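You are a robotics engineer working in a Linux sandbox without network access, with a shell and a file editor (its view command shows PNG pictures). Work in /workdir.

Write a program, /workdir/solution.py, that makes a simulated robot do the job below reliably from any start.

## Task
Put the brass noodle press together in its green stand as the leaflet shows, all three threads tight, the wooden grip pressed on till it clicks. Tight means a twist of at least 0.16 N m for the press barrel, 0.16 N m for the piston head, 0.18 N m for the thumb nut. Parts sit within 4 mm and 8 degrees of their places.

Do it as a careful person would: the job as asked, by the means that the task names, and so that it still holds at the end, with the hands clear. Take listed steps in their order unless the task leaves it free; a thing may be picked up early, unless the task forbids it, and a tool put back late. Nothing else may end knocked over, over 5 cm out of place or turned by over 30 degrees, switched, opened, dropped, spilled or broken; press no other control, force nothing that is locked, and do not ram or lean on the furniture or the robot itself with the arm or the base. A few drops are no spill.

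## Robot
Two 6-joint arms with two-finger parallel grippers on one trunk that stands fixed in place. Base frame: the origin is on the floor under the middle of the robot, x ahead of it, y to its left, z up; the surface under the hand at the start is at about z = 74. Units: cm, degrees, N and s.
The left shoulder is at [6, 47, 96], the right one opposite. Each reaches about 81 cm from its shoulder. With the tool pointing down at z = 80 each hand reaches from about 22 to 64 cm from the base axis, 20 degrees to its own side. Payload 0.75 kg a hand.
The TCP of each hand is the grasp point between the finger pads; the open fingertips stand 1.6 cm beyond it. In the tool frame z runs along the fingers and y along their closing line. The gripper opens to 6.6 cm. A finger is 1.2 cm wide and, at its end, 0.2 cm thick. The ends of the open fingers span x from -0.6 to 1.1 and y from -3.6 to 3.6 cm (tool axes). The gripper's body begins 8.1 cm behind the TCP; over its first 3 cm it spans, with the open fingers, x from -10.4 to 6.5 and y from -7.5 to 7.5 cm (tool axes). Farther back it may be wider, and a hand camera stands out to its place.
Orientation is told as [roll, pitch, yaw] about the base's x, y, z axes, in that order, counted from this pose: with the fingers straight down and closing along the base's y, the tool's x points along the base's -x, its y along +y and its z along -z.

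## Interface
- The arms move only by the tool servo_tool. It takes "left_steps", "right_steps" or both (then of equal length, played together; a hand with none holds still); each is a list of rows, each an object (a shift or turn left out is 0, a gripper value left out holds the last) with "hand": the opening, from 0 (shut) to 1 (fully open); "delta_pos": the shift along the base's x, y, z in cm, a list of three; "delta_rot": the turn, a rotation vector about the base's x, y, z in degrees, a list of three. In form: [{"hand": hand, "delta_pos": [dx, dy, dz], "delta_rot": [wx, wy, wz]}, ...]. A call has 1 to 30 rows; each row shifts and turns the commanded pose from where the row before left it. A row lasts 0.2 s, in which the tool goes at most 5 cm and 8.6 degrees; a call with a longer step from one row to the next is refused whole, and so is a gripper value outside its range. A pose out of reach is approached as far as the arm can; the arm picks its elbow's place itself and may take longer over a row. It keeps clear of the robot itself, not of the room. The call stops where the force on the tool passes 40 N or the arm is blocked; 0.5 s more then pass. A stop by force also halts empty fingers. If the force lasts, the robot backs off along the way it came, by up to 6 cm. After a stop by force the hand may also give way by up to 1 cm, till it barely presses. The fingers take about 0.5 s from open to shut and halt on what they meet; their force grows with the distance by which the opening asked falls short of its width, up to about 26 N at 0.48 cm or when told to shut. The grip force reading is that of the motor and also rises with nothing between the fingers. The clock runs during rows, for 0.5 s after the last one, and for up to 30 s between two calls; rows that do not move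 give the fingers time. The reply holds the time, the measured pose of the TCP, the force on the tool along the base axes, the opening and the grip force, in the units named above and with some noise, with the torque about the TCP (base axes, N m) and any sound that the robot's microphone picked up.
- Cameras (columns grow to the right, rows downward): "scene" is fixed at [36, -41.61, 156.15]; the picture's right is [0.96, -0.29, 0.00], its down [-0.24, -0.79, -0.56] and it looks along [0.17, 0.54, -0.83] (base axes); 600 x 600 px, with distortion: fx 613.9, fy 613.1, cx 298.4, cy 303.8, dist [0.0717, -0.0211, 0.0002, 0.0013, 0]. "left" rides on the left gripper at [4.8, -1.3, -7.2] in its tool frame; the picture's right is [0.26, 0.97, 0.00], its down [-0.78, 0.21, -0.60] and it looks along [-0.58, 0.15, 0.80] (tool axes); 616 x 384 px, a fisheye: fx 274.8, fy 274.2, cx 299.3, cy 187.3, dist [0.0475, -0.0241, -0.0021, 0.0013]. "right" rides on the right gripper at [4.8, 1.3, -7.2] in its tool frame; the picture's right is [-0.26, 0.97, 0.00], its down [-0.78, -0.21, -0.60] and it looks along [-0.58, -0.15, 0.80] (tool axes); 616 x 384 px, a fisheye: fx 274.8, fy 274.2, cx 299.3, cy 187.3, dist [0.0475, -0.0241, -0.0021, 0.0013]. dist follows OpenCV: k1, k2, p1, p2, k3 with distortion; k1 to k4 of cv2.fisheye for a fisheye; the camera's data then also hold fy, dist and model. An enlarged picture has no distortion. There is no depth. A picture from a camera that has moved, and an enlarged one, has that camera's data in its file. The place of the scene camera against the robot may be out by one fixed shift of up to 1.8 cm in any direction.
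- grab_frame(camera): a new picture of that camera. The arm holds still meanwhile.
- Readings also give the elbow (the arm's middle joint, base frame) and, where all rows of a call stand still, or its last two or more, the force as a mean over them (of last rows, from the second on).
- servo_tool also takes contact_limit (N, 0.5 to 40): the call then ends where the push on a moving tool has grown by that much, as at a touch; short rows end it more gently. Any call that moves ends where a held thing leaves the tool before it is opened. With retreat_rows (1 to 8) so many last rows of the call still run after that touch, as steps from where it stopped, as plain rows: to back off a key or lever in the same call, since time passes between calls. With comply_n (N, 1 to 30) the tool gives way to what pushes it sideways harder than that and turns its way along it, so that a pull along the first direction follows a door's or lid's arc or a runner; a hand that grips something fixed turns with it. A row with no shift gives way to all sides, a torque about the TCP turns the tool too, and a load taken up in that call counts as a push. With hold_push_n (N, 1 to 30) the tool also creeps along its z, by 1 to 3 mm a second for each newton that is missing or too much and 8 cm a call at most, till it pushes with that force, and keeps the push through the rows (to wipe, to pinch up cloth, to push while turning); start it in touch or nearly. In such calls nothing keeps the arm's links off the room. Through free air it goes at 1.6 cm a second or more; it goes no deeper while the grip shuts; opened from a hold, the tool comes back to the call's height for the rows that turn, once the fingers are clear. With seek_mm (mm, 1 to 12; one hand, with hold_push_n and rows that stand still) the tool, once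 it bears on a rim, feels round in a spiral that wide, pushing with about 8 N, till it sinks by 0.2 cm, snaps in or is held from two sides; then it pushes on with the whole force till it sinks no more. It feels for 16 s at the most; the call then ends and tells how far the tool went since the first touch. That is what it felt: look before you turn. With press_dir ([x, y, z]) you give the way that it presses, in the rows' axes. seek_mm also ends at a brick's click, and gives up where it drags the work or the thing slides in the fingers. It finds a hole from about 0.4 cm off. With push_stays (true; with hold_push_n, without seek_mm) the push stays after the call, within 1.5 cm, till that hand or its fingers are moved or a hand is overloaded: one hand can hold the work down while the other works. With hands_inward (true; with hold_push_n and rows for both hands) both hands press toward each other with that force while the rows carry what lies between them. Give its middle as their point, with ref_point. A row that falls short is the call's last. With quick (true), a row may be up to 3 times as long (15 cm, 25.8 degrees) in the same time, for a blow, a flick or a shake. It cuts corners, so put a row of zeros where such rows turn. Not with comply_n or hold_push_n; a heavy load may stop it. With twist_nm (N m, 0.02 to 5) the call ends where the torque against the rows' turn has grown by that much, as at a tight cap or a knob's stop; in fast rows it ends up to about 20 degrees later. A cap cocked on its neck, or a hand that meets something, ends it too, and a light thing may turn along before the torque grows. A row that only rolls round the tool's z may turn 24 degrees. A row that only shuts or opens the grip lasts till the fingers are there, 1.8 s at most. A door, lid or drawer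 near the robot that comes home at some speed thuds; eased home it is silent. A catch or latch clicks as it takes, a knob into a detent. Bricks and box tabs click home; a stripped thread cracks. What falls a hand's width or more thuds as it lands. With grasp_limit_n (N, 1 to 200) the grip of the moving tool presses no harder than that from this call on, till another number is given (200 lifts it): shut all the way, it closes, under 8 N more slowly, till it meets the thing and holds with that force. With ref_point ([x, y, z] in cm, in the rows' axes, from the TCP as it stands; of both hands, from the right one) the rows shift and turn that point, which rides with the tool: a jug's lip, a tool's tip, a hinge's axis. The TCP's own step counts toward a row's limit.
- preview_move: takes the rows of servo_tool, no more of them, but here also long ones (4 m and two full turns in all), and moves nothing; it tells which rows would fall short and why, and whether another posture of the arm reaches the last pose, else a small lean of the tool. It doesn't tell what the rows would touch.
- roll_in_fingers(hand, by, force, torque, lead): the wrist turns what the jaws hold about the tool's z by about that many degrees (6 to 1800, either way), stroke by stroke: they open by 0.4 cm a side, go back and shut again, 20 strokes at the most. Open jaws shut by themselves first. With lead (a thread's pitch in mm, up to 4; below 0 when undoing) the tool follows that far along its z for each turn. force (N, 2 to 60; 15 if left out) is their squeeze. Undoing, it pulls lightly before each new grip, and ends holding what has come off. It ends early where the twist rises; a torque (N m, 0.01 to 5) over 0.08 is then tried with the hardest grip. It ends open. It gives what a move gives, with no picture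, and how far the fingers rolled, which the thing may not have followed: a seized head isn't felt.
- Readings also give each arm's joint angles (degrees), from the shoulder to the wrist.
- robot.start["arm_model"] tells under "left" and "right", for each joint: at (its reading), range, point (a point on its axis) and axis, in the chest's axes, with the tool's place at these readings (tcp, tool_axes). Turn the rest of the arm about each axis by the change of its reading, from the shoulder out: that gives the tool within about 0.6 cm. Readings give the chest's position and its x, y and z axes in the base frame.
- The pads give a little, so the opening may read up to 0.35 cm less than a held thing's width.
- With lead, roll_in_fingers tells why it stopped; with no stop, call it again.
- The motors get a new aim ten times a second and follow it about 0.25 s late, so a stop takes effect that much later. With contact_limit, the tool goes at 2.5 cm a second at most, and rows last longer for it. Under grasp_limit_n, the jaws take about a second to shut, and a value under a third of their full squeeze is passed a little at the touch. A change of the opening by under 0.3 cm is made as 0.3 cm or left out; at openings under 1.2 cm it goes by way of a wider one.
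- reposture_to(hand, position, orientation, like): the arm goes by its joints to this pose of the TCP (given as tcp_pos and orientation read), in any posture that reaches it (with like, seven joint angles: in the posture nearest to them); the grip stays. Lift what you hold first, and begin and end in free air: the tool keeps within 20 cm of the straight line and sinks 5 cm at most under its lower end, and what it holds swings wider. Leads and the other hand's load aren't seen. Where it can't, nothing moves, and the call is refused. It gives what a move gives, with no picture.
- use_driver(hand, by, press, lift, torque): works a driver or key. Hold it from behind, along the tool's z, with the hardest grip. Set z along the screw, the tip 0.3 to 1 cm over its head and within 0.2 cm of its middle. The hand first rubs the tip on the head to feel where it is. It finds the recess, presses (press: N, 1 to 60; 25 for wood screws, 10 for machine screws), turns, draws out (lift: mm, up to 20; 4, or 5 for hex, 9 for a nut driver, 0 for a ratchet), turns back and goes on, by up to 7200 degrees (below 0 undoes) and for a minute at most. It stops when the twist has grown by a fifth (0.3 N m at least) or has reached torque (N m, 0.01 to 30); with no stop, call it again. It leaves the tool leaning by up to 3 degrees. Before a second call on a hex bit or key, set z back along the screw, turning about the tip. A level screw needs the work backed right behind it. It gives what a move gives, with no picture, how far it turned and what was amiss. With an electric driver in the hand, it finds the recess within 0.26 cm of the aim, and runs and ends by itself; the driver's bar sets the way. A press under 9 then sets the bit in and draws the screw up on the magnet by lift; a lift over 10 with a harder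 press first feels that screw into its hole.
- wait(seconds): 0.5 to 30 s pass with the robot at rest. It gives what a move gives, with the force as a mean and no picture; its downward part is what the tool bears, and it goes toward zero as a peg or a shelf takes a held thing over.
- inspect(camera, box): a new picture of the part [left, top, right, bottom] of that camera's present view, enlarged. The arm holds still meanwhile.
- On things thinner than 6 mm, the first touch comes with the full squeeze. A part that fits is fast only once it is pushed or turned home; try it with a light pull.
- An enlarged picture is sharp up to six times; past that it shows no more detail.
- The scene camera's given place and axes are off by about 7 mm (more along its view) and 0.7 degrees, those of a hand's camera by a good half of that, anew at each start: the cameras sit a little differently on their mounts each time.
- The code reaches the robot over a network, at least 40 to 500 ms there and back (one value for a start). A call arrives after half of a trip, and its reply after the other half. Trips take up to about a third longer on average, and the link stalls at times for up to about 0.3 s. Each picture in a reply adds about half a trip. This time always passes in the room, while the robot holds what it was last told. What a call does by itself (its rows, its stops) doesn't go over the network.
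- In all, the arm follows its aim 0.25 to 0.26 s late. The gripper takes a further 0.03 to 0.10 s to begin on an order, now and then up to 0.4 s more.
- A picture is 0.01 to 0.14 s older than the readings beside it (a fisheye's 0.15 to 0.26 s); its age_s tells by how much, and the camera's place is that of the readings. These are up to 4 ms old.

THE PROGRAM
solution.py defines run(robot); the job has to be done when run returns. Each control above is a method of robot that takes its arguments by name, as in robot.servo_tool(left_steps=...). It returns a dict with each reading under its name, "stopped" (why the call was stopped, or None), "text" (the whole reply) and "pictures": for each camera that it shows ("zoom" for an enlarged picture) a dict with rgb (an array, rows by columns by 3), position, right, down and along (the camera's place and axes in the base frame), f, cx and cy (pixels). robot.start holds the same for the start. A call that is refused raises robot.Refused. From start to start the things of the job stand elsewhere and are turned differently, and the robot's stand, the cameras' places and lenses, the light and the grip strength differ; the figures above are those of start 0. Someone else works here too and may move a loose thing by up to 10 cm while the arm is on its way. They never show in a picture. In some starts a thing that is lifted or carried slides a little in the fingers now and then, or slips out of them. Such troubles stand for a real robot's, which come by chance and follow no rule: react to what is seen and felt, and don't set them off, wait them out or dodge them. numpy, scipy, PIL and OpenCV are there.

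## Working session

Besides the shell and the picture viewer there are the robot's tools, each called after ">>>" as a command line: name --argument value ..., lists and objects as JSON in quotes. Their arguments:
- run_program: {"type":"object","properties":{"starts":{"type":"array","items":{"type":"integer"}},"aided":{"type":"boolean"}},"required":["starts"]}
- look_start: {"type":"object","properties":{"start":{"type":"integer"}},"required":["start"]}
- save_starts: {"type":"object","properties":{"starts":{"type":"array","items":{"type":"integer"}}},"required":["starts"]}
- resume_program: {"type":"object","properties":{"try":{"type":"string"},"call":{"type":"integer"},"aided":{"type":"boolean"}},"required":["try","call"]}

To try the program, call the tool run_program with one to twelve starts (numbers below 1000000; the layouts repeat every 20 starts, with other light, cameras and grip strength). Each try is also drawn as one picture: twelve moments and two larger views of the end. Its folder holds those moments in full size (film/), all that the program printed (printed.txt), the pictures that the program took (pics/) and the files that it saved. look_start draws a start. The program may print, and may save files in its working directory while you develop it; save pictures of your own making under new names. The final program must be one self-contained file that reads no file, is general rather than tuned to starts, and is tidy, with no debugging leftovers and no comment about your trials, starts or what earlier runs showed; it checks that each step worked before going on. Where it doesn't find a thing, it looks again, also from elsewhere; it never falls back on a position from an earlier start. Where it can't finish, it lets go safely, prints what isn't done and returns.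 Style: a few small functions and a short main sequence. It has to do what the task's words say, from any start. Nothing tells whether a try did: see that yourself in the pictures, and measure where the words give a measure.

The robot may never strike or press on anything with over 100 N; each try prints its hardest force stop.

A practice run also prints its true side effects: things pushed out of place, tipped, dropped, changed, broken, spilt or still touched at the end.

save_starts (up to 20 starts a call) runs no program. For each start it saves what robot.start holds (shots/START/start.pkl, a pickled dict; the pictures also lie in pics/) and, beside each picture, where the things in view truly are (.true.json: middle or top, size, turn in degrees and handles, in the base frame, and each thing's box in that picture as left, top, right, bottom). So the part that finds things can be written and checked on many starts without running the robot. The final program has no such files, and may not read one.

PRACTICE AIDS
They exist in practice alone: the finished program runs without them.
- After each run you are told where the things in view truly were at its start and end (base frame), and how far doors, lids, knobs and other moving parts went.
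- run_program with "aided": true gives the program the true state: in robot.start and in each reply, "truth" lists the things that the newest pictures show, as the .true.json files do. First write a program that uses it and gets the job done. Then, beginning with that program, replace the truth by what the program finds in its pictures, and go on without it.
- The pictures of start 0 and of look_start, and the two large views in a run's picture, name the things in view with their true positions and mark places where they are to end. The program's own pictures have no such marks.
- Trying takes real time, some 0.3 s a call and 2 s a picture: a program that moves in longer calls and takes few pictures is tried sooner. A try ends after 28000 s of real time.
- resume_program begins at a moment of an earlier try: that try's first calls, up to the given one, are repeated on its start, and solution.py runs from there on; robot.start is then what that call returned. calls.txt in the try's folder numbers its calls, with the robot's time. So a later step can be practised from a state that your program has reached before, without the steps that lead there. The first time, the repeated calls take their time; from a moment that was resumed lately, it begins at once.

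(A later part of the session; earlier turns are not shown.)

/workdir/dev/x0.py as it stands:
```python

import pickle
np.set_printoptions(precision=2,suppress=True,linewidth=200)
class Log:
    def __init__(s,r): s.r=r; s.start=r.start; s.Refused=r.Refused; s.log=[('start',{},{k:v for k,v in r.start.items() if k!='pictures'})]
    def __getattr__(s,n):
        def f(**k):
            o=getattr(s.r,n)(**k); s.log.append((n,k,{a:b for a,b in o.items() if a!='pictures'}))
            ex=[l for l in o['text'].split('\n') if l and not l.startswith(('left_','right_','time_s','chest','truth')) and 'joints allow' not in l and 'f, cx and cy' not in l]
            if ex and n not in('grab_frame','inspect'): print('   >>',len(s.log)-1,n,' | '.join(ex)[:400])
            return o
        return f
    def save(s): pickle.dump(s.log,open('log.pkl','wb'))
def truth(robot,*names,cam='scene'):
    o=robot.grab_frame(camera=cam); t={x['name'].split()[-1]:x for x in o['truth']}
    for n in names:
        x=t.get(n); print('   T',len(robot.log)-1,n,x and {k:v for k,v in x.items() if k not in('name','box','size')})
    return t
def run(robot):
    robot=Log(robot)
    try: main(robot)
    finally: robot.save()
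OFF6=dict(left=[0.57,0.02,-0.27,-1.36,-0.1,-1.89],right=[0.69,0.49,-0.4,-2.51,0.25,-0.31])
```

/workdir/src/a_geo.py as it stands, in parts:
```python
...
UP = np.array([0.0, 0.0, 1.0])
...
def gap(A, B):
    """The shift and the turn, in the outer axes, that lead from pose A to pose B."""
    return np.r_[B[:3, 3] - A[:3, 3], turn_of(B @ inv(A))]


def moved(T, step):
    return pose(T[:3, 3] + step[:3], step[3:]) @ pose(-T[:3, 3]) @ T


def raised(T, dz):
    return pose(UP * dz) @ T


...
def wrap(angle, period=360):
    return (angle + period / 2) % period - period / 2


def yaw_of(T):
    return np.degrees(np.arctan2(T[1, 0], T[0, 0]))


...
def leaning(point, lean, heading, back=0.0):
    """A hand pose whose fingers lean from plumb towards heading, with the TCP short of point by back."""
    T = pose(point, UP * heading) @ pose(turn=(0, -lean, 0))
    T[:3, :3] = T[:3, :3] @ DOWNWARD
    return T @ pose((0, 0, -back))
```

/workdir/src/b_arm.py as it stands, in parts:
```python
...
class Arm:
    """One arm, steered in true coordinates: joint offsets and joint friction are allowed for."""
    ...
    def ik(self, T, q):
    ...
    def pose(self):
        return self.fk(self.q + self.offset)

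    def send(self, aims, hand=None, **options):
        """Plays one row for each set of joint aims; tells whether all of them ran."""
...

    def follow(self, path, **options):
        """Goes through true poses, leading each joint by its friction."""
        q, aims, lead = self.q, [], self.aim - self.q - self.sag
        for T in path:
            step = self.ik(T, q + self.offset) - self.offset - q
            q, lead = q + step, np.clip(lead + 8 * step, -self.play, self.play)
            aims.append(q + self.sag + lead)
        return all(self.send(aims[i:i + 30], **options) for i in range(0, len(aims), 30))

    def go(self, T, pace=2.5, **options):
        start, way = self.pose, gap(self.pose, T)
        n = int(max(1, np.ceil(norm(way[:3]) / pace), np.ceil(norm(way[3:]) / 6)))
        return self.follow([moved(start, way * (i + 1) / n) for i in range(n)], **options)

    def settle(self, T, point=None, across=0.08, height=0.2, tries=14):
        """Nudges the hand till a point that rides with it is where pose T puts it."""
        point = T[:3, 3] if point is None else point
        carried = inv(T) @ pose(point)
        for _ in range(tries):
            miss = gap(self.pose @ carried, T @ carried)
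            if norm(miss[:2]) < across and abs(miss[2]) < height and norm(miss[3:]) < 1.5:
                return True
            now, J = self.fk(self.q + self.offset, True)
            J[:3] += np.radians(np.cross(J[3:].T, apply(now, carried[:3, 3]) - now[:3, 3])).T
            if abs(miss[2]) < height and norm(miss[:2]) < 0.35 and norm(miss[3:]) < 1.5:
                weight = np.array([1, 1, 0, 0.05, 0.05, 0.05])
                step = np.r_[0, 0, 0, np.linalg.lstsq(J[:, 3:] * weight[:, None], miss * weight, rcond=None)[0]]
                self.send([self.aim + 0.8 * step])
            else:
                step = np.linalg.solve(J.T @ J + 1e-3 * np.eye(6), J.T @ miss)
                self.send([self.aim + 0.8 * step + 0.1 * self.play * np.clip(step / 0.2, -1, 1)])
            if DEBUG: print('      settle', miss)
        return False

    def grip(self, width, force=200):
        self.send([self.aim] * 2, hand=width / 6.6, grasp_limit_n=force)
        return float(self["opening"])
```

View /tmp/m.png

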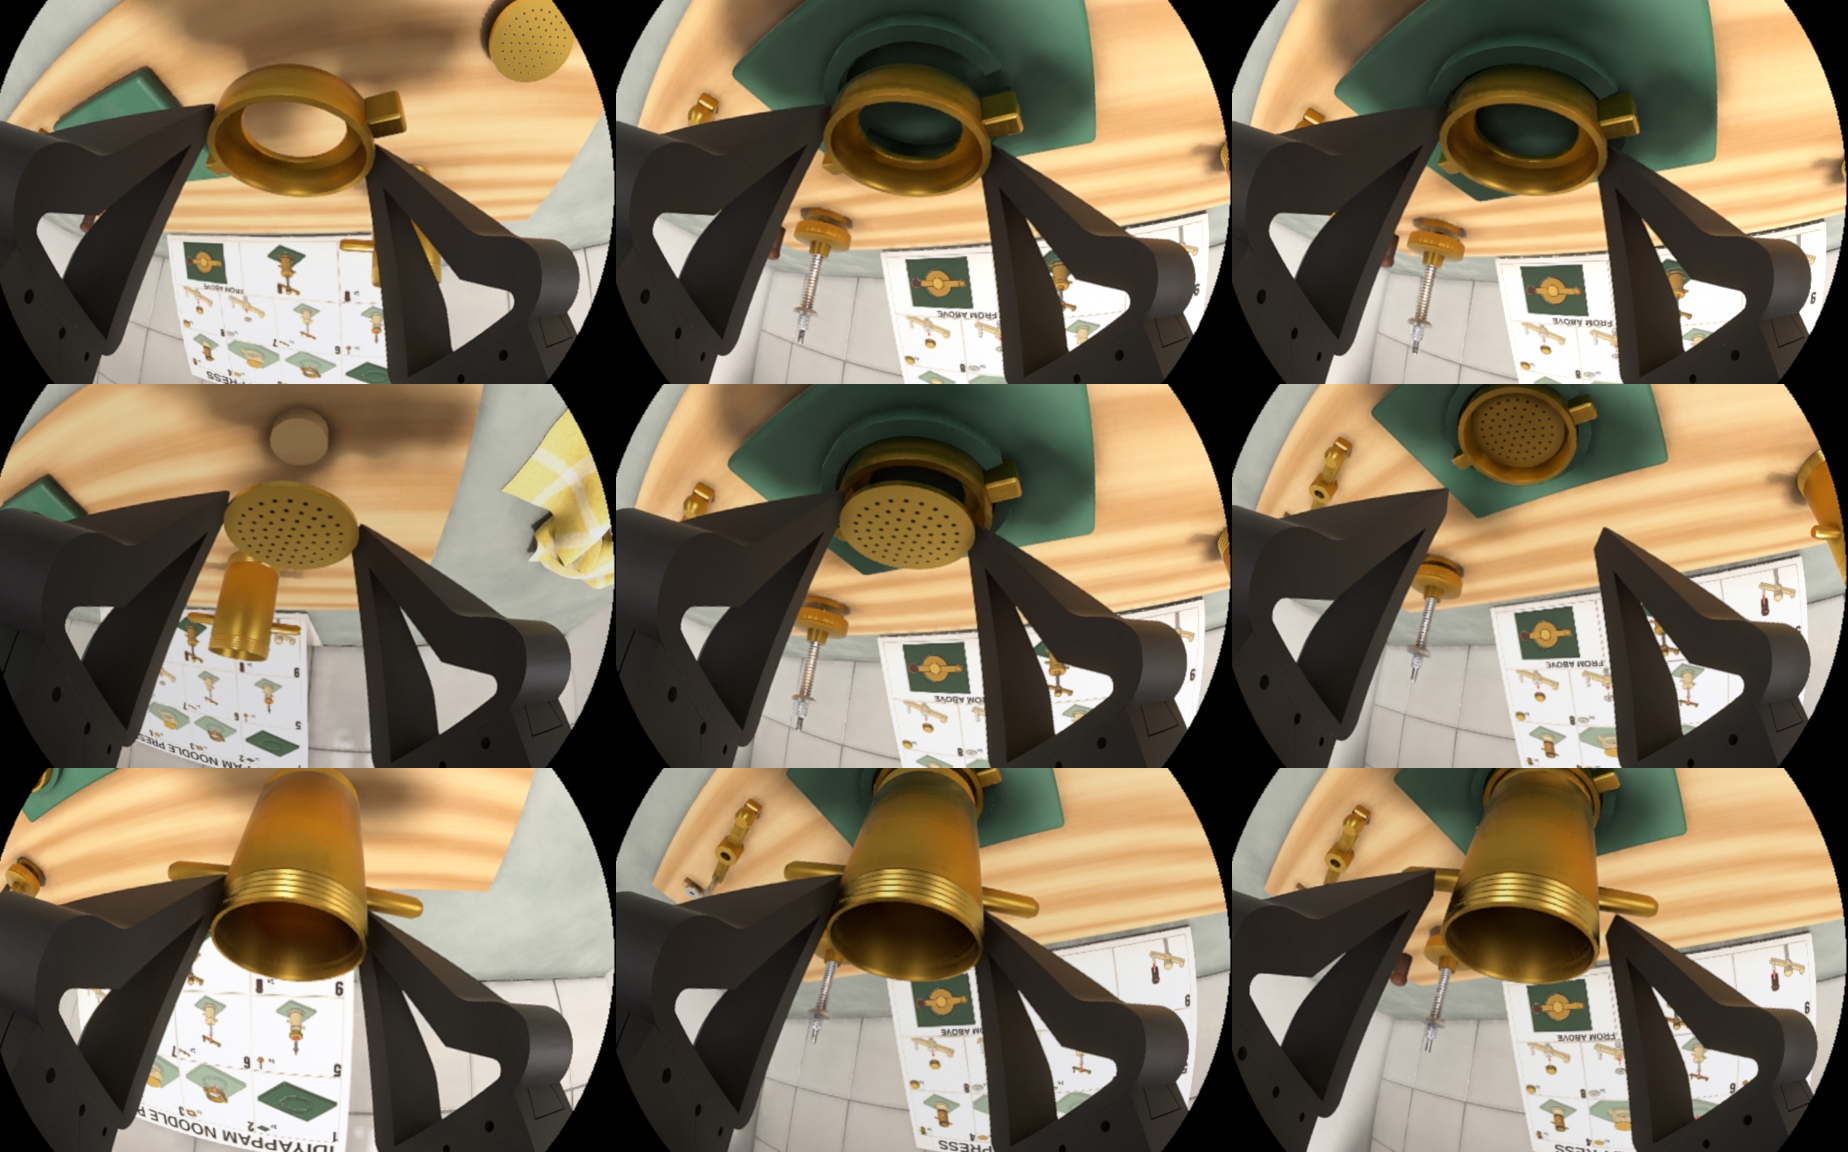

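```bash
cd /workdir; tail -5 runs/011_start6/calls.txt; cat > dev/x3.py <<'E'
DEBUG=False
def stroke(a,P,lean,h0,h1,force,back=.9,op=6.6,n=1,dz=0,**k):
    a.go(leaning(P,lean,(h0+h1)/2,back)) if 0 else None
    hn=yaw_of(a.pose@pose(turn=(0,180,0)))
    m=int(abs(wrap(h0-hn))/6)+1
    a.follow([leaning(P,lean,h,back) for h in np.linspace(hn,h0,m+1)[1:]])
    ok=a.settle(leaning(P,lean,h0,back),P,across=.15,height=.15)
    w=a.grip(0,force); print('grip',ok,w,a['gripper_force'],'F',a['force'],'T',a['torque'])
    hs=np.linspace(h0,h1,n+1)
    for u,v in zip(hs,hs[1:]):
        m=int(abs(u-v)/6)+1
        Ts=[leaning(P+UP*dz*(h-h0)/(h1-h0),lean,h,back) for h in np.linspace(u,v,m+1)[1:]]
        a.follow(Ts,**k); print('   ',round(v),gap(Ts[-1],a.pose),'F',a['force'],'T',a['torque'],a['opening'])
    a.grip(op)
def main(robot):
    print(robot.start.keys())
    L=Arm(robot,'left'); L.offset=np.array(OFF6['left'])
    z=85.2
    L.go(raised(L.pose,1))
    for i in range(10):
        stroke(L,np.array([51.1,4,z]),35,8,-95,8,n=3)
        t=truth(robot,'barrel','ring'); z=t['barrel']['foot_top_z'][1]-.75
    truth(robot,'stand')
E
cat src/a_geo.py src/b_arm.py dev/x0.py dev/x3.py > solution.py
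```

```text
103 105.9 s servo_tool
104 106.1 s grab_frame
105 107.7 s servo_tool
106 108.0 s grab_frame
107 108.3 s grab_frame
```

>>> resume_program --try "011_start6" --call 107 --aided true

```text
start 6: the program crashed; ended at 110 s after 2 calls; force stops 0; side effects: none; picture: runs/012_start6/film.png
truly, at the start (base frame, cm): lugged ring middle [48.1, 20.0, 75.6], turned -80.0 degrees; noodle disc middle [48.1, 31.0, 76.0], turned -90.0 degrees; press crank middle [47.1, -13.2, 76.7], turned -78.0 degrees; steel washer middle [47.1, -24.0, 75.8], turned -90.0 degrees; press barrel middle [61.1, 24.0, 79.1], turned -105.0 degrees; piston head middle [62.1, -13.0, 81.3], turned -90.0 degrees; thumb nut middle [55.1, -24.0, 75.8], turned -90.0 degrees; crank grip middle [63.1, -24.0, 77.1], turned -90.0 degrees; press stand middle [51.1, 4.0, 75.9], turned -90.0 degrees; press board middle [57.1, 4.0, 74.9], turned -90.0 degrees
truly, at the end (base frame, cm): lugged ring middle [51.1, 4.0, 77.0], turned -89.0 degrees; noodle disc middle [51.0, 3.9, 76.7], turned -106.0 degrees; press crank middle [47.1, -13.2, 76.7], turned -78.0 degrees; steel washer middle [47.1, -24.0, 75.8], turned -90.0 degrees; press barrel middle [51.1, 4.0, 81.7], turned -120.0 degrees; piston head middle [62.1, -13.0, 81.3], turned -90.0 degrees; thumb nut middle [55.1, -24.0, 75.8], turned -90.0 degrees; crank grip middle [63.1, -24.0, 77.1], turned -90.0 degrees; press stand middle [51.1, 4.0, 75.9], turned -90.0 degrees; press board middle [57.1, 4.0, 74.9], turned -90.0 degrees; noodle press leaflet middle [84.6, 5.4, 87.3], turned -90.0 degrees
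dict_keys(['stopped', 'text', 'time_s', 'left_tcp_pos', 'left_orientation', 'left_force', 'left_torque', 'left_opening', 'left_gripper_force', 'left_joint angles', 'left_elbow', 'right_tcp_pos', 'right_orientation', 'right_force', 'right_torque', 'right_opening', 'right_gripper_force', 'right_joint angles', 'right_elbow', 'chest position', 'chest axes', 'taken', 'truth', 'pictures', 'arm_model'])
Traceback (most recent call last):
  File "solution.py", line 195, in run
    try: main(robot)
         ~~~~^^^^^^^
  File "solution.py", line 218, in main
    stroke(L,np.array([51.1,4,z]),35,8,-95,8,n=3)
    ~~~~~~^^^^^^^^^^^^^^^^^^^^^^^^^^^^^^^^^^^^^^^
  File "solution.py", line 203, in stroke
    a.follow([leaning(P,lean,h,back) for h in np.linspace(hn,h0,m+1)[1:]])
    ~~~~~~~~^^^^^^^^^^^^^^^^^^^^^^^^^^^^^^^^^^^^^^^^^^^^^^^^^^^^^^^^^^^^^^
  File "solution.py", line 145, in follow
    return all(self.send(aims[i:i + 30], **options) for i in range(0, len(aims), 30))
  File "solution.py", line 145, in <genexpr>
    return all(self.send(aims[i:i + 30], **options) for i in range(0, len(aims), 30))
               ~~~~~~~~~^^^^^^^^^^^^^^^^^^^^^^^^^^^
  File "solution.py", line 130, in send
    self.take(self.robot.servo_tool(**{self.side + "_steps": rows}, **options))
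              ~~~~~~~~~~~~~~~~~~~~~^^^^^^^^^^^^^^^^^^^^^^^^^^^^^^^^^^^^^^^^^^^
  File "solution.py", line 182, in f
    o=getattr(s.r,n)(**k); s.log.append((n,k,{a:b for a,b in o.items() if a!='pictures'}))
Refused: row 1 steps farther than a row can; nothing moved
```

```bash
cd /workdir; python3 - <<'E'
s=open('src/b_arm.py').read()
a=s.index('    def follow('); b=s.index('    def settle(')
s=s[:a]+'''    def go(self, *path, pace=2.5, **options):
        """Goes through true poses, leading each joint by its friction."""
        q, aims, lead = self.q, [], self.aim - self.q - self.sag
        for A, B in zip((self.pose, *path), path):
            way = gap(A, B)
            count = int(max(norm(way[:3]) / pace, norm(way[3:]) / 6.5)) + 1
            for i in range(count):
                step = self.ik(moved(A, way * (i + 1) / count), q + self.offset) - self.offset - q
                q, lead = q + step, np.clip(lead + 4 * step, -self.play, self.play)
                aims.append(q + self.sag + lead)
        return all(self.send(aims[i:i + 30], **options) for i in range(0, len(aims), 30))

'''+s[b:]
open('src/b_arm.py','w').write(s)
s=open('dev/x3.py').read()
s=s.replace("a.follow([leaning(P,lean,h,back) for h in np.linspace(hn,h0,m+1)[1:]])","a.go(*[leaning(P,lean,h,back) for h in np.linspace(hn,h0,m+1)[1:]])").replace("a.follow(Ts,","a.go(*Ts,")
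open('dev/x3.py','w').write(s)
E
cat src/a_geo.py src/b_arm.py dev/x0.py dev/x3.py > solution.py
```

```text
(no output)
```

>>> resume_program --try "011_start6" --call 107 --aided true

```text
start 6: the program ran to its end; ended at 266 s after 87 calls; force stops 0; side effects: none; picture: runs/013_start6/film.png
truly, at the start (base frame, cm): lugged ring middle [48.1, 20.0, 75.6], turned -80.0 degrees; noodle disc middle [48.1, 31.0, 76.0], turned -90.0 degrees; press crank middle [47.1, -13.2, 76.7], turned -78.0 degrees; steel washer middle [47.1, -24.0, 75.8], turned -90.0 degrees; press barrel middle [61.1, 24.0, 79.1], turned -105.0 degrees; piston head middle [62.1, -13.0, 81.3], turned -90.0 degrees; thumb nut middle [55.1, -24.0, 75.8], turned -90.0 degrees; crank grip middle [63.1, -24.0, 77.1], turned -90.0 degrees; press stand middle [51.1, 4.0, 75.9], turned -90.0 degrees; press board middle [57.1, 4.0, 74.9], turned -90.0 degrees
truly, at the end (base frame, cm): lugged ring middle [51.1, 4.0, 77.0], turned -92.0 degrees; noodle disc middle [51.0, 3.9, 76.7], turned -109.0 degrees; press crank middle [47.1, -13.2, 76.7], turned -78.0 degrees; steel washer middle [47.1, -24.0, 75.8], turned -90.0 degrees; press barrel middle [51.1, 4.0, 81.1], turned -50.0 degrees; piston head middle [62.1, -13.0, 81.3], turned -90.0 degrees; thumb nut middle [55.1, -24.0, 75.8], turned -90.0 degrees; crank grip middle [63.1, -24.0, 77.1], turned -90.0 degrees; press stand middle [51.1, 4.0, 75.9], turned -90.0 degrees; press board middle [57.1, 4.0, 74.9], turned -90.0 degrees; noodle press leaflet middle [84.6, 5.4, 87.3], turned -90.0 degrees
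.01 -0.28  0.15  0.38] F [-15.    8.    0.5] T [ 0.13 -0.12  0.13] 4.98
   T 53 barrel {'centre': [51.1, 4.1, 81.3], 'yaw': -6.0, 'tilt': 0, 'foot_top_z': [77.1, 85.6]}
   T 53 ring {'centre': [51.1, 4.1, 77.0], 'yaw': -92.0, 'tilt': 0, 'foot_top_z': [76.3, 77.8]}
grip True 4.92 8.2 F [-4.5  7.2  1.5] T [-0.2   0.03 -0.13]
    -26 [-0.02 -0.03 -0.03  0.01 -0.15  0.01] F [  8.3 -11.7  -3.7] T [0.16 0.06 0.14] 4.9
    -61 [ 0.15  0.07  0.01 -0.19  0.37 -0.05] F [-14.1   8.3   1.6] T [ 0.04 -0.1   0.12] 4.9
    -95 [ 0.21  0.04 -0.01  0.04  0.46  0.37] F [-15.9   9.3   1.7] T [ 0.04 -0.1   0.15] 4.9
   T 61 barrel {'centre': [51.1, 4.0, 81.3], 'yaw': -106.0, 'tilt': 0, 'foot_top_z': [77.0, 85.5]}
   T 61 ring {'centre': [51.1, 4.0, 77.0], 'yaw': -92.0, 'tilt': 0, 'foot_top_z': [76.3, 77.8]}
grip True 4.98 7.9 F [-5.   5.4  1.5] T [ 0.1  -0.06  0.08]
    -26 [-0.05  0.01 -0.09 -0.27  0.07  0.58] F [  9.1 -12.4  -6.6] T [ 0.04 -0.02  0.11] 4.98
    -61 [ 0.08  0.03 -0.1   0.07  0.15 -0.13] F [-11.5   7.7   1.4] T [ 0.02 -0.06  0.14] 4.98
    -95 [ 0.12  0.04 -0.14 -0.07  0.15  0.08] F [-14.6   8.6   0.9] T [ 0.1  -0.19  0.17] 4.98
   T 70 barrel {'centre': [51.1, 4.0, 81.2], 'yaw': 151.0, 'tilt': 0, 'foot_top_z': [77.0, 85.5]}
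   T 70 ring {'centre': [51.1, 4.0, 77.0], 'yaw': -92.0, 'tilt': 0, 'foot_top_z': [76.3, 77.8]}
grip True 4.94 8.4 F [-7.3 11.2  1.2] T [-0.23  0.02 -0.02]
    -26 [ 0.06 -0.07  0.13 -0.11 -0.21  0.36] F [  8.1 -11.5  -4.3] T [0.16 0.06 0.19] 4.92
    -61 [ 0.12 -0.    0.14 -0.27 -0.07 -0.04] F [-11.9   7.4   3.2] T [ 0.04 -0.09  0.15] 4.9
    -95 [ 0.15 -0.    0.11 -0.47  0.24  0.32] F [-15.2   8.6   1.8] T [-0.02 -0.04  0.19] 4.9
   T 78 barrel {'centre': [51.1, 4.0, 81.2], 'yaw': 51.0, 'tilt': 0, 'foot_top_z': [76.9, 85.4]}
   T 78 ring {'centre': [51.1, 4.0, 77.0], 'yaw': -92.0, 'tilt': 0, 'foot_top_z': [76.3, 77.8]}
grip True 5.0 4.7 F [-7.2 11.9  0.8] T [-0.2  -0.01  0.  ]
    -26 [ 0.08 -0.09 -0.04 -0.15 -0.08  0.3 ] F [ 11.1 -13.1  -5.7] T [0.03 0.04 0.17] 5.0
    -61 [ 0.06  0.1   0.02 -0.15  0.11  0.1 ] F [-10.6   7.6   0.7] T [ 0.07 -0.21  0.14] 5.0
    -95 [ 0.16  0.04 -0.02  0.04  0.39  0.12] F [-14.6   7.9   2.4] T [ 0.07 -0.18  0.11] 5.0
   T 86 barrel {'centre': [51.1, 4.0, 81.1], 'yaw': -50.0, 'tilt': 0, 'foot_top_z': [76.9, 85.4]}
   T 86 ring {'centre': [51.1, 4.0, 77.0], 'yaw': -92.0, 'tilt': 0, 'foot_top_z': [76.3, 77.8]}
   T 87 stand {'centre': [51.1, 4.0, 75.9], 'yaw': -90.0, 'tilt': 0, 'foot_top_z': [74.9, 77.0]}
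```

```bash
cd /workdir; cat runs/013_start6/printed.txt | cut -c1-200 | head -50
```

```text
dict_keys(['stopped', 'text', 'time_s', 'left_tcp_pos', 'left_orientation', 'left_force', 'left_torque', 'left_opening', 'left_gripper_force', 'left_joint angles', 'left_elbow', 'right_tcp_pos', 'righ
grip True 4.94 7.7 F [ 0.9 -1.9 -0.4] T [ 0.06 -0.07  0.08]
    -26 [ 0.01  0.   -0.18  0.13  0.12  0.43] F [  9.  -11.7  -2.5] T [0.11 0.06 0.15] 4.92
    -61 [ 0.04  0.23 -0.11 -0.02  0.29  0.06] F [-11.6   7.7   0.4] T [ 0.06 -0.1   0.12] 4.9
    -95 [ 0.16  0.2  -0.16  0.24  0.38  0.13] F [-15.4   8.4  -0.8] T [ 0.07 -0.1   0.13] 4.9
   T 11 barrel {'centre': [51.1, 4.1, 81.6], 'yaw': 141.0, 'tilt': 0, 'foot_top_z': [77.4, 85.9]}
   T 11 ring {'centre': [51.1, 4.1, 77.0], 'yaw': -92.0, 'tilt': 0, 'foot_top_z': [76.3, 77.8]}
grip True 4.98 8.4 F [-11.1  15.5   1.1] T [-0.16 -0.01  0.07]
    -26 [ 0.04 -0.05 -0.17 -0.06  0.31  0.26] F [  8.8 -11.7  -3.4] T [0.18 0.08 0.16] 4.98
    -61 [ 0.01  0.1  -0.17 -0.11  0.23  0.26] F [-10.9   7.    0.9] T [ 0.03 -0.14  0.13] 4.98
    -95 [ 0.14  0.08 -0.19  0.23  0.21  0.34] F [-15.4   9.6   1. ] T [ 0.11 -0.13  0.13] 4.98
   T 20 barrel {'centre': [51.1, 3.9, 81.6], 'yaw': 38.0, 'tilt': 0, 'foot_top_z': [77.3, 85.8]}
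   T 20 ring {'centre': [51.1, 3.9, 77.0], 'yaw': -92.0, 'tilt': 0, 'foot_top_z': [76.3, 77.8]}
grip True 4.92 7.4 F [-0.7  1.   2.8] T [0.03 0.03 0.06]
    -26 [ 0.01 -0.03  0.04 -0.37  0.01  0.33] F [  8.9 -10.5  -4.4] T [0.04 0.   0.15] 4.9
    -61 [ 0.13  0.01  0.05 -0.3   0.2  -0.4 ] F [-12.    9.9   1.9] T [ 0.05 -0.12  0.13] 4.9
    -95 [ 0.11 -0.01  0.02  0.53  0.2   0.36] F [-13.9   8.1   1.8] T [-0.03 -0.14  0.12] 4.9
   T 27 barrel {'centre': [51.1, 4.0, 81.5], 'yaw': -61.0, 'tilt': 0, 'foot_top_z': [77.3, 85.8]}
   T 27 ring {'centre': [51.1, 4.0, 77.0], 'yaw': -92.0, 'tilt': 0, 'foot_top_z': [76.3, 77.8]}
grip True 5.0 5.0 F [-10.6  14.3   2.8] T [-0.08 -0.16  0.05]
    -26 [ 0.1  -0.08 -0.16 -0.17  0.25  0.2 ] F [ 10.5 -12.2  -4.7] T [0.03 0.19 0.07] 4.98
    -61 [ 0.05  0.09 -0.04 -0.02  0.28  0.16] F [-11.1   7.1   1.2] T [ 0.01 -0.13  0.16] 5.0
    -95 [ 0.06  0.13 -0.09  0.22  0.05  0.55] F [-13.9   7.6  -0.7] T [ 0.09 -0.15  0.14] 5.0
   T 35 barrel {'centre': [51.1, 4.1, 81.4], 'yaw': -163.0, 'tilt': 0, 'foot_top_z': [77.2, 85.7]}
   T 35 ring {'centre': [51.1, 4.1, 77.0], 'yaw': -92.0, 'tilt': 0, 'foot_top_z': [76.3, 77.8]}
grip True 4.92 8.7 F [-8.1 11.4  1.2] T [-0.14 -0.13  0.01]
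    -26 [ 0.01  0.06 -0.02  0.05 -0.06  0.42] F [  9.9 -13.   -5.6] T [0.11 0.   0.16] 4.9
    -61 [ 0.21 -0.04  0.04 -0.14  0.3  -0.09] F [-12.5   8.6   2. ] T [ 0.   -0.09  0.1 ] 4.9
    -95 [ 0.2  -0.08  0.   -0.47  0.24  0.23] F [-16.8   9.3   1.3] T [-0.04  0.06  0.17] 4.9
   T 45 barrel {'centre': [51.1, 3.9, 81.4], 'yaw': 96.0, 'tilt': 0, 'foot_top_z': [77.1, 85.6]}
   T 45 ring {'centre': [51.1, 3.9, 77.0], 'yaw': -92.0, 'tilt': 0, 'foot_top_z': [76.3, 77.8]}
grip True 4.98 8.5 F [-10.8  14.5   0.3] T [-0.07 -0.13 -0.09]
    -26 [ 0.16 -0.14 -0.01 -0.14 -0.09  0.41] F [ 10.6 -13.2  -5.3] T [0.08 0.06 0.17] 4.98
    -61 [ 0.07  0.07  0.07 -0.05 -0.03 -0.17] F [-10.6   6.1   0.5] T [ 0.03 -0.12  0.13] 4.98
    -95 [ 0.06  0.06  0.01 -0.28  0.15  0.38] F [-15.    8.    0.5] T [ 0.13 -0.12  0.13] 4.98
   T 53 barrel {'centre': [51.1, 4.1, 81.3], 'yaw': -6.0, 'tilt': 0, 'foot_top_z': [77.1, 85.6]}
   T 53 ring {'centre': [51.1, 4.1, 77.0], 'yaw': -92.0, 'tilt': 0, 'foot_top_z': [76.3, 77.8]}
grip True 4.92 8.2 F [-4.5  7.2  1.5] T [-0.2   0.03 -0.13]
    -26 [-0.02 -0.03 -0.03  0.01 -0.15  0.01] F [  8.3 -11.7  -3.7] T [0.16 0.06 0.14] 4.9
    -61 [ 0.15  0.07  0.01 -0.19  0.37 -0.05] F [-14.1   8.3   1.6] T [ 0.04 -0.1   0.12] 4.9
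    -95 [ 0.21  0.04 -0.01  0.04  0.46  0.37] F [-15.9   9.3   1.7] T [ 0.04 -0.1   0.15] 4.9
   T 61 barrel {'centre': [51.1, 4.0, 81.3], 'yaw': -106.0, 'tilt': 0, 'foot_top_z': [77.0, 85.5]}
   T 61 ring {'centre': [51.1, 4.0, 77.0], 'yaw': -92.0, 'tilt': 0, 'foot_top_z': [76.3, 77.8]}
grip True 4.98 7.9 F [-5.   5.4  1.5] T [ 0.1  -0.06  0.08]
    -26 [-0.05  0.01 -0.09 -0.27  0.07  0.58] F [  9.1 -12.4  -6.6] T [ 0.04 -0.02  0.11] 4.98
    -61 [ 0.08  0.03 -0.1   0.07  0.15 -0.13] F [-11.5   7.7   1.4] T [ 0.02 -0.06  0.14] 4.98
    -95 [ 0.12  0.04 -0.14 -0.07  0.15  0.08] F [-14.6   8.6   0.9] T [ 0.1  -0.19  0.17] 4.98
   T 70 barrel {'centre': [51.1, 4.0, 81.2], 'yaw': 151.0, 'tilt': 0, 'foot_top_z': [77.0, 85.5]}
   T 70 ring {'centre': [51.1, 4.0, 77.0], 'yaw': -92.0, 'tilt': 0, 'foot_top_z': [76.3, 77.8]}
grip True 4.94 8.4 F [-7.3 11.2  1.2] T [-0.23  0.02 -0.02]
```

```bash
cd /workdir; tail -2 runs/013_start6/calls.txt; python3 - <<'E'
s=open('dev/x3.py').read()
s=s[:s.index('def main')]+'''def main(robot):
    L=Arm(robot,'left'); L.offset=np.array(OFF6['left'])
    z=84.6
    for f in (8,8,8,12,18,200):
        stroke(L,np.array([51.1,4,z]),35,8,-95,f,n=6)
        t=truth(robot,'barrel','ring','stand'); z=t['barrel']['foot_top_z'][1]-.75
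'''
open('dev/x3.py','w').write(s)
E
cat src/a_geo.py src/b_arm.py dev/x0.py dev/x3.py > solution.py
```

```text
193 265.6 s grab_frame
194 266.0 s grab_frame
```

>>> resume_program --try "013_start6" --call 194 --aided true

```text
start 6: the program ran to its end; ended at 399 s after 86 calls; force stops 0; side effects: none; picture: runs/014_start6/film.png
truly, at the start (base frame, cm): lugged ring middle [48.1, 20.0, 75.6], turned -80.0 degrees; noodle disc middle [48.1, 31.0, 76.0], turned -90.0 degrees; press crank middle [47.1, -13.2, 76.7], turned -78.0 degrees; steel washer middle [47.1, -24.0, 75.8], turned -90.0 degrees; press barrel middle [61.1, 24.0, 79.1], turned -105.0 degrees; piston head middle [62.1, -13.0, 81.3], turned -90.0 degrees; thumb nut middle [55.1, -24.0, 75.8], turned -90.0 degrees; crank grip middle [63.1, -24.0, 77.1], turned -90.0 degrees; press stand middle [51.1, 4.0, 75.9], turned -90.0 degrees; press board middle [57.1, 4.0, 74.9], turned -90.0 degrees
truly, at the end (base frame, cm): lugged ring middle [54.1, 1.7, 80.0], turned -134.0 degrees; noodle disc middle [53.8, 1.7, 80.1], turned -126.0 degrees; press crank middle [47.1, -13.2, 76.7], turned -78.0 degrees; steel washer middle [47.1, -24.0, 75.8], turned -90.0 degrees; press barrel middle [57.5, 0.1, 78.6], turned -101.0 degrees; piston head middle [62.1, -13.0, 81.3], turned -90.0 degrees; thumb nut middle [55.1, -24.0, 75.8], turned -90.0 degrees; crank grip middle [63.1, -24.0, 77.1], turned -90.0 degrees; press stand middle [51.1, 4.0, 75.9], turned -90.0 degrees; press board middle [57.1, 4.0, 74.9], turned -90.0 degrees; noodle press leaflet middle [84.6, 5.4, 87.3], turned -90.0 degrees
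7 0.08] 0.0
    -44 [ 0.12  0.51  1.04 -0.57 -0.88  0.34] F [ 10.6 -11.   -4.2] T [0.11 0.14 0.07] 0.0
    -61 [ 0.22  0.18  1.09 -1.16 -0.73  0.48] F [-10.9   6.9   2.5] T [-0.02 -0.1   0.12] 0.0
    -78 [ 0.2   0.15  0.14 -0.5  -0.04  0.14] F [-13.4   8.2   1.9] T [ 0.06 -0.06  0.11] 0.0
    -95 [ 0.33  0.31  0.03 -0.56  0.49  0.32] F [-14.3   7.9   1.3] T [ 0.08 -0.03  0.08] 0.0
   T 58 barrel {'centre': [57.5, 0.1, 78.6], 'yaw': -101.0, 'tilt': 110, 'foot_top_z': [72.6, 84.6]}
   T 58 ring {'centre': [54.1, 1.7, 80.0], 'yaw': -134.0, 'tilt': 110, 'foot_top_z': [75.1, 84.8]}
   T 58 stand {'centre': [51.1, 4.0, 75.9], 'yaw': -90.0, 'tilt': 0, 'foot_top_z': [74.9, 77.0]}
grip True 0.0 8.7 F [ 12.  -15.8  -4. ] T [0.06 0.1  0.1 ]
    -9 [-0.05  0.28  0.12 -0.14 -0.31  0.78] F [  8.3 -13.1  -4.7] T [ 0.03 -0.06  0.16] 0.0
    -26 [-0.24  0.32  0.25 -0.34  0.12  0.09] F [  9.4 -12.7  -4.3] T [0.06 0.07 0.13] 0.0
    -44 [-0.05  0.28  0.65 -0.52 -0.8   0.33] F [  9.8 -10.2  -4.2] T [0.09 0.14 0.05] 0.0
    -61 [ 0.06  0.15  0.72 -0.95 -0.49  0.32] F [-12.    8.    1.9] T [-0.02 -0.07  0.1 ] 0.0
    -78 [ 0.12 -0.01  0.01 -0.53  0.46 -0.  ] F [-12.6   7.2   1.7] T [ 0.05 -0.03  0.1 ] 0.0
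    -95 [ 0.16  0.16  0.05 -0.46  0.41  0.08] F [-14.7   8.1   2.1] T [0.06 0.05 0.13] 0.0
   T 71 barrel {'centre': [57.5, 0.1, 78.6], 'yaw': -101.0, 'tilt': 110, 'foot_top_z': [72.6, 84.6]}
   T 71 ring {'centre': [54.1, 1.7, 80.0], 'yaw': -134.0, 'tilt': 110, 'foot_top_z': [75.1, 84.8]}
   T 71 stand {'centre': [51.1, 4.0, 75.9], 'yaw': -90.0, 'tilt': 0, 'foot_top_z': [74.9, 77.0]}
grip True 0.0 19.2 F [ 7.1 -8.4 -2.5] T [0.14 0.16 0.  ]
    -9 [-0.24  0.2  -0.22 -0.16  0.3   0.73] F [  9.6 -12.   -4.6] T [0.04 0.05 0.14] 0.0
    -26 [-0.24  0.42 -0.02 -0.12 -0.19  0.11] F [  9.8 -11.1  -4.8] T [0.09 0.05 0.15] 0.0
    -44 [ 0.01  0.18  0.48 -0.19 -0.42  0.44] F [ 10.1 -10.7  -4.6] T [0.13 0.09 0.07] 0.0
    -61 [-0.04  0.2   0.39 -0.91 -0.74 -0.12] F [-11.    6.8   2.8] T [-0.02 -0.07  0.11] 0.0
    -78 [ 0.1   0.01  0.13 -0.37  0.24  0.17] F [-12.3   6.7   2.6] T [ 0.06 -0.01  0.11] 0.0
    -95 [ 0.21  0.15  0.1  -0.36  0.56  0.37] F [-14.1   8.9   1.6] T [ 0.07 -0.02  0.07] 0.0
   T 86 barrel {'centre': [57.5, 0.1, 78.6], 'yaw': -101.0, 'tilt': 110, 'foot_top_z': [72.6, 84.6]}
   T 86 ring {'centre': [54.1, 1.7, 80.0], 'yaw': -134.0, 'tilt': 110, 'foot_top_z': [75.1, 84.8]}
   T 86 stand {'centre': [51.1, 4.0, 75.9], 'yaw': -90.0, 'tilt': 0, 'foot_top_z': [74.9, 77.0]}
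```

```bash
cd /workdir; cat runs/014_start6/printed.txt | cut -c1-250 | head -45
```

```text
grip True 4.92 7.9 F [ 3.3 -4.3  0.1] T [-0.05 -0.09  0.01]
    -9 [ 0.02  0.05  0.08 -0.31 -0.4   0.59] F [  9.6 -13.    0.2] T [0.19 0.   0.14] 4.9
    -26 [-0.04  0.15  0.08 -0.26 -0.14  0.23] F [ 10.2 -12.9  -1.3] T [0.15 0.07 0.14] 4.9
    -44 [-0.12  0.25  0.13 -0.51 -0.55  0.52] F [ 10.8 -11.6  -2. ] T [0.01 0.02 0.11] 4.9
    -61 [-0.06  0.28  0.15 -0.61 -0.28  0.13] F [-10.5   7.4  -0.1] T [ 0.05 -0.09  0.13] 4.9
    -78 [ 0.15  0.19  0.09 -0.5   0.37  0.07] F [-12.3   8.1   0.2] T [ 0.1  -0.03  0.13] 4.9
    -95 [ 0.14  0.16  0.07 -0.66  0.42  0.09] F [-16.    8.9  -0.6] T [ 0.09 -0.01  0.15] 4.9
   T 15 barrel {'centre': [51.1, 4.0, 81.1], 'yaw': -151.0, 'tilt': 0, 'foot_top_z': [76.8, 85.3]}
   T 15 ring {'centre': [51.1, 4.0, 77.0], 'yaw': -92.0, 'tilt': 0, 'foot_top_z': [76.3, 77.8]}
   T 15 stand {'centre': [51.1, 4.0, 75.9], 'yaw': -90.0, 'tilt': 0, 'foot_top_z': [74.9, 77.0]}
grip True 4.98 8.0 F [ 12.8 -16.5  -0.6] T [0.11 0.12 0.16]
    -9 [-0.19  0.11  0.01 -0.47 -0.29  0.97] F [ 10.4 -14.7   0.1] T [ 0.01 -0.01  0.21] 5.0
    -26 [-0.41  0.3   0.06 -0.19 -0.16 -0.13] F [ 10.3 -13.   -0.6] T [0.1  0.03 0.28] 4.92
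    -44 [-0.19  0.3   0.22  0.   -0.2   0.36] F [ 11.1 -12.4  -6.6] T [0.12 0.12 0.12] 4.92
    -61 [ 0.07  0.32  0.47 -0.87 -0.45  0.83] F [-13.1   8.8   0.1] T [-0.03 -0.06  0.28] 4.98
    -78 [ 0.77  0.45  0.58 -1.2  -0.4   0.17] F [-12.4   9.8   2. ] T [ 0.05 -0.06  0.19] 4.73
    -95 [ 0.95  0.63  0.57 -0.78 -0.31  0.83] F [-10.    8.2   2.7] T [0.16 0.05 0.06] 4.41
   T 29 barrel {'centre': [51.1, 4.0, 81.0], 'yaw': -173.0, 'tilt': 0, 'foot_top_z': [76.8, 85.3]}
   T 29 ring {'centre': [51.1, 4.0, 77.0], 'yaw': -92.0, 'tilt': 0, 'foot_top_z': [76.3, 77.8]}
   T 29 stand {'centre': [51.1, 4.0, 75.9], 'yaw': -90.0, 'tilt': 0, 'foot_top_z': [74.9, 77.0]}
grip True 4.98 7.9 F [ 7.  -9.3  0. ] T [ 0.05 -0.06 -0.04]
    -9 [-0.26  0.14  0.11 -0.51  0.21  1.12] F [ 10.8 -16.1   0.2] T [ 0.03 -0.06  0.3 ] 4.92
    -26 [-0.21  0.33  0.26 -0.12 -0.42  0.29] F [  6.7 -11.8  -4. ] T [0.05 0.06 0.27] 4.88
    -44 [-0.05  0.44  0.33 -0.19 -0.55  0.21] F [  9.7 -11.8  -5.6] T [0.16 0.18 0.12] 4.79
    -61 [ 0.62  0.54  0.99 -1.35 -0.77  0.43] F [-8.4  6.3  2.6] T [-0.03  0.23 -0.01] 3.86
   >> 41 servo_tool stopped in row 2 (left hand): the held thing left the tool; the commanded pose is now the measured one
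    -78 [ 0.66  0.64  0.14 -0.18 -0.12  9.18] F [-3.5  3.  -0.8] T [-0.01 -0.14 -0.01] 0.51
    -95 [ 0.25  0.21 -0.23 -0.37  0.56  0.58] F [-14.1   9.9   1.7] T [0.1 0.  0.1] 0.0
   T 44 barrel {'centre': [57.5, 0.1, 78.6], 'yaw': -101.0, 'tilt': 110, 'foot_top_z': [72.6, 84.6]}
   T 44 ring {'centre': [54.1, 1.7, 80.0], 'yaw': -134.0, 'tilt': 110, 'foot_top_z': [75.1, 84.8]}
   T 44 stand {'centre': [51.1, 4.0, 75.9], 'yaw': -90.0, 'tilt': 0, 'foot_top_z': [74.9, 77.0]}
grip True 0.0 17.4 F [ 5.  -7.9 -3.8] T [0.01 0.05 0.08]
    -9 [-0.3   0.21  0.17 -0.38 -0.18  0.61] F [  9.9 -11.8  -4.8] T [ 0.04 -0.01  0.09] 0.0
    -26 [-0.03  0.39  0.54 -0.69 -0.49  0.12] F [  9.9 -11.9  -4.7] T [0.13 0.07 0.08] 0.0
    -44 [ 0.12  0.51  1.04 -0.57 -0.88  0.34] F [ 10.6 -11.   -4.2] T [0.11 0.14 0.07] 0.0
    -61 [ 0.22  0.18  1.09 -1.16 -0.73  0.48] F [-10.9   6.9   2.5] T [-0.02 -0.1   0.12] 0.0
    -78 [ 0.2   0.15  0.14 -0.5  -0.04  0.14] F [-13.4   8.2   1.9] T [ 0.06 -0.06  0.11] 0.0
    -95 [ 0.33  0.31  0.03 -0.56  0.49  0.32] F [-14.3   7.9   1.3] T [ 0.08 -0.03  0.08] 0.0
   T 58 barrel {'centre': [57.5, 0.1, 78.6], 'yaw': -101.0, 'tilt': 110, 'foot_top_z': [72.6, 84.6]}
   T 58 ring {'centre': [54.1, 1.7, 80.0], 'yaw': -134.0, 'tilt': 110, 'foot_top_z': [75.1, 84.8]}
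   T 58 stand {'centre': [51.1, 4.0, 75.9], 'yaw': -90.0, 'tilt': 0, 'foot_top_z': [74.9, 77.0]}
grip True 0.0 8.7 F [ 12.  -15.8  -4. ] T [0.06 0.1  0.1 ]
    -9 [-0.05  0.28  0.12 -0.14 -0.31  0.78] F [  8.3 -13.1  -4.7] T [ 0.03 -0.06  0.16] 0.0
    -26 [-0.24  0.32  0.25 -0.34  0.12  0.09] F [  9.4 -12.7  -4.3] T [0.06 0.07 0.13] 0.0
    -44 [-0.05  0.28  0.65 -0.52 -0.8   0.33] F [  9.8 -10.2  -4.2] T [0.09 0.14 0.05] 0.0
```

```bash
cd /workdir; python3 - <<'E'
s=open('dev/x3.py').read()
s=s[:s.index('def main')]+'''def main(robot):
    L=Arm(robot,'left'); L.offset=np.array(OFF6['left']); a=L
    P=np.array([51.1,4,84.65]); lean=35; back=.4
    a.go(raised(a.pose,.5))
    a.go(*[leaning(P,lean,h,back) for h in np.linspace(-90,-10,15)])
    a.settle(leaning(P,lean,-10,back),P,across=.12,height=.12)
    print(a.grip(0,200),a['gripper_force'])
    for h in np.arange(-14,-75,-4.):
        T=leaning(P,lean,h,back); a.go(T)
        g=gap(T,a.pose); t=robot.grab_frame(camera='scene')['truth']; t={x['name'].split()[-1]:x for x in t}
        print(h,g,'T',a['torque'],a['opening'],[(t[k]['yaw'],t[k]['tilt']) for k in('barrel','ring','stand')],t['barrel']['centre'])
        if norm(g[:2])>.6 or t['barrel']['tilt']>3: break
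    a.grip(6.6); truth(robot,'barrel','ring','stand')
'''
open('dev/x3.py','w').write(s)
E
cat src/a_geo.py src/b_arm.py dev/x0.py dev/x3.py > solution.py
```

```text
(no output)
```

>>> resume_program --try "014_start6" --call 209 --aided true

```text
start 6: the program ran to its end; ended at 321 s after 42 calls; force stops 0; side effects: none; picture: runs/015_start6/film.png
truly, at the start (base frame, cm): lugged ring middle [48.1, 20.0, 75.6], turned -80.0 degrees; noodle disc middle [48.1, 31.0, 76.0], turned -90.0 degrees; press crank middle [47.1, -13.2, 76.7], turned -78.0 degrees; steel washer middle [47.1, -24.0, 75.8], turned -90.0 degrees; press barrel middle [61.1, 24.0, 79.1], turned -105.0 degrees; piston head middle [62.1, -13.0, 81.3], turned -90.0 degrees; thumb nut middle [55.1, -24.0, 75.8], turned -90.0 degrees; crank grip middle [63.1, -24.0, 77.1], turned -90.0 degrees; press stand middle [51.1, 4.0, 75.9], turned -90.0 degrees; press board middle [57.1, 4.0, 74.9], turned -90.0 degrees
truly, at the end (base frame, cm): lugged ring middle [51.1, 4.1, 77.0], turned -92.0 degrees; press crank middle [47.1, -13.2, 76.7], turned -78.0 degrees; steel washer middle [47.1, -24.0, 75.8], turned -90.0 degrees; press barrel middle [51.1, 4.1, 81.0], turned -178.0 degrees; piston head middle [62.1, -13.0, 81.3], turned -90.0 degrees; thumb nut middle [55.1, -24.0, 75.8], turned -90.0 degrees; crank grip middle [63.1, -24.0, 77.1], turned -90.0 degrees; press stand middle [51.1, 4.0, 75.9], turned -90.0 degrees; press board middle [57.1, 4.0, 74.9], turned -90.0 degrees; noodle press leaflet middle [84.6, 5.4, 87.3], turned -90.0 degrees
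4.94 26.7
-14.0 [-0.07  0.05 -0.01 -0.1  -0.13  0.26] T [-0.05  0.    0.14] 4.94 [(-155.0, 0), (-92.0, 0), (-90.0, 0)] [51.1, 4.1, 81.1]
-18.0 [-0.06  0.12  0.   -0.46 -0.16 -0.25] T [-0.05 -0.09  0.15] 4.94 [(-159.0, 1), (-92.0, 1), (-90.0, 0)] [51.1, 4.1, 81.1]
-22.0 [-0.18  0.15  0.05 -0.2  -0.05  0.16] T [-0.09 -0.05  0.16] 4.94 [(-163.0, 1), (-92.0, 1), (-90.0, 0)] [51.0, 4.1, 81.1]
-26.0 [-0.21  0.23  0.07 -0.22 -0.05 -0.01] T [-0.14  0.    0.23] 4.94 [(-167.0, 2), (-92.0, 2), (-90.0, 0)] [51.0, 4.2, 81.1]
-30.0 [-0.14  0.17  0.03  0.12 -0.02  0.47] T [0.08 0.22 0.32] 4.94 [(-171.0, 1), (-92.0, 1), (-90.0, 0)] [51.0, 4.1, 81.1]
-34.0 [ 0.04  0.1  -0.02 -0.11  0.1   0.34] T [0.25 0.01 0.52] 4.94 [(-174.0, 0), (-93.0, 0), (-90.0, 0)] [51.1, 4.1, 81.0]
-38.0 [-0.01  0.15 -0.02 -0.24 -0.17  0.43] T [ 0.08 -0.01  0.62] 4.96 [(-177.0, 0), (-93.0, 0), (-90.0, 0)] [51.1, 4.1, 81.0]
-42.0 [-0.02  0.17 -0.05  0.05  0.13 -0.25] T [-0.06 -0.06  0.53] 4.98 [(-177.0, 0), (-93.0, 0), (-90.0, 0)] [51.1, 4.1, 81.0]
-46.0 [ 0.02  0.16 -0.02  0.07 -0.04  0.32] T [0.19 0.17 0.46] 4.96 [(-177.0, 0), (-93.0, 0), (-90.0, 0)] [51.1, 4.1, 81.0]
-50.0 [ 0.02  0.14  0.   -0.19 -0.33 -0.18] T [-0.04 -0.12  0.27] 4.92 [(-177.0, 0), (-93.0, 0), (-90.0, 0)] [51.1, 4.1, 81.1]
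-54.0 [ 0.11  0.27  0.06 -0.51  0.68  0.66] T [0.06 0.   0.67] 4.88 [(-177.0, 1), (-93.0, 1), (-90.0, 0)] [51.2, 4.1, 81.1]
-58.0 [ 0.18  0.14  0.04 -0.58  0.21  0.59] T [-0.1  -0.03  0.71] 4.92 [(-178.0, 1), (-93.0, 1), (-90.0, 0)] [51.2, 4.1, 81.1]
-62.0 [ 0.12  0.03  0.03 -0.33 -0.09 -0.01] T [-0.09 -0.03  0.64] 4.96 [(-178.0, 0), (-93.0, 0), (-90.0, 0)] [51.1, 4.1, 81.1]
-66.0 [ 0.11  0.02  0.02 -0.38 -0.17 -0.04] T [-0.03  0.01  0.57] 4.98 [(-178.0, 0), (-93.0, 0), (-90.0, 0)] [51.1, 4.1, 81.1]
-70.0 [ 0.1   0.03  0.07  0.03 -0.04 -0.45] T [ 0.01 -0.08  0.4 ] 4.96 [(-178.0, 1), (-93.0, 1), (-90.0, 0)] [51.1, 4.1, 81.1]
-74.0 [ 0.15 -0.07  0.06 -0.27 -0.12 -0.03] T [ 0.   -0.04  0.33] 4.92 [(-178.0, 1), (-93.0, 1), (-90.0, 0)] [51.1, 4.1, 81.1]
   T 42 barrel {'centre': [51.1, 4.1, 81.0], 'yaw': -178.0, 'tilt': 0, 'foot_top_z': [76.8, 85.3]}
   T 42 ring {'centre': [51.1, 4.1, 77.0], 'yaw': -92.0, 'tilt': 0, 'foot_top_z': [76.3, 77.8]}
   T 42 stand {'centre': [51.1, 4.0, 75.9], 'yaw': -90.0, 'tilt': 0, 'foot_top_z': [74.9, 77.0]}
```

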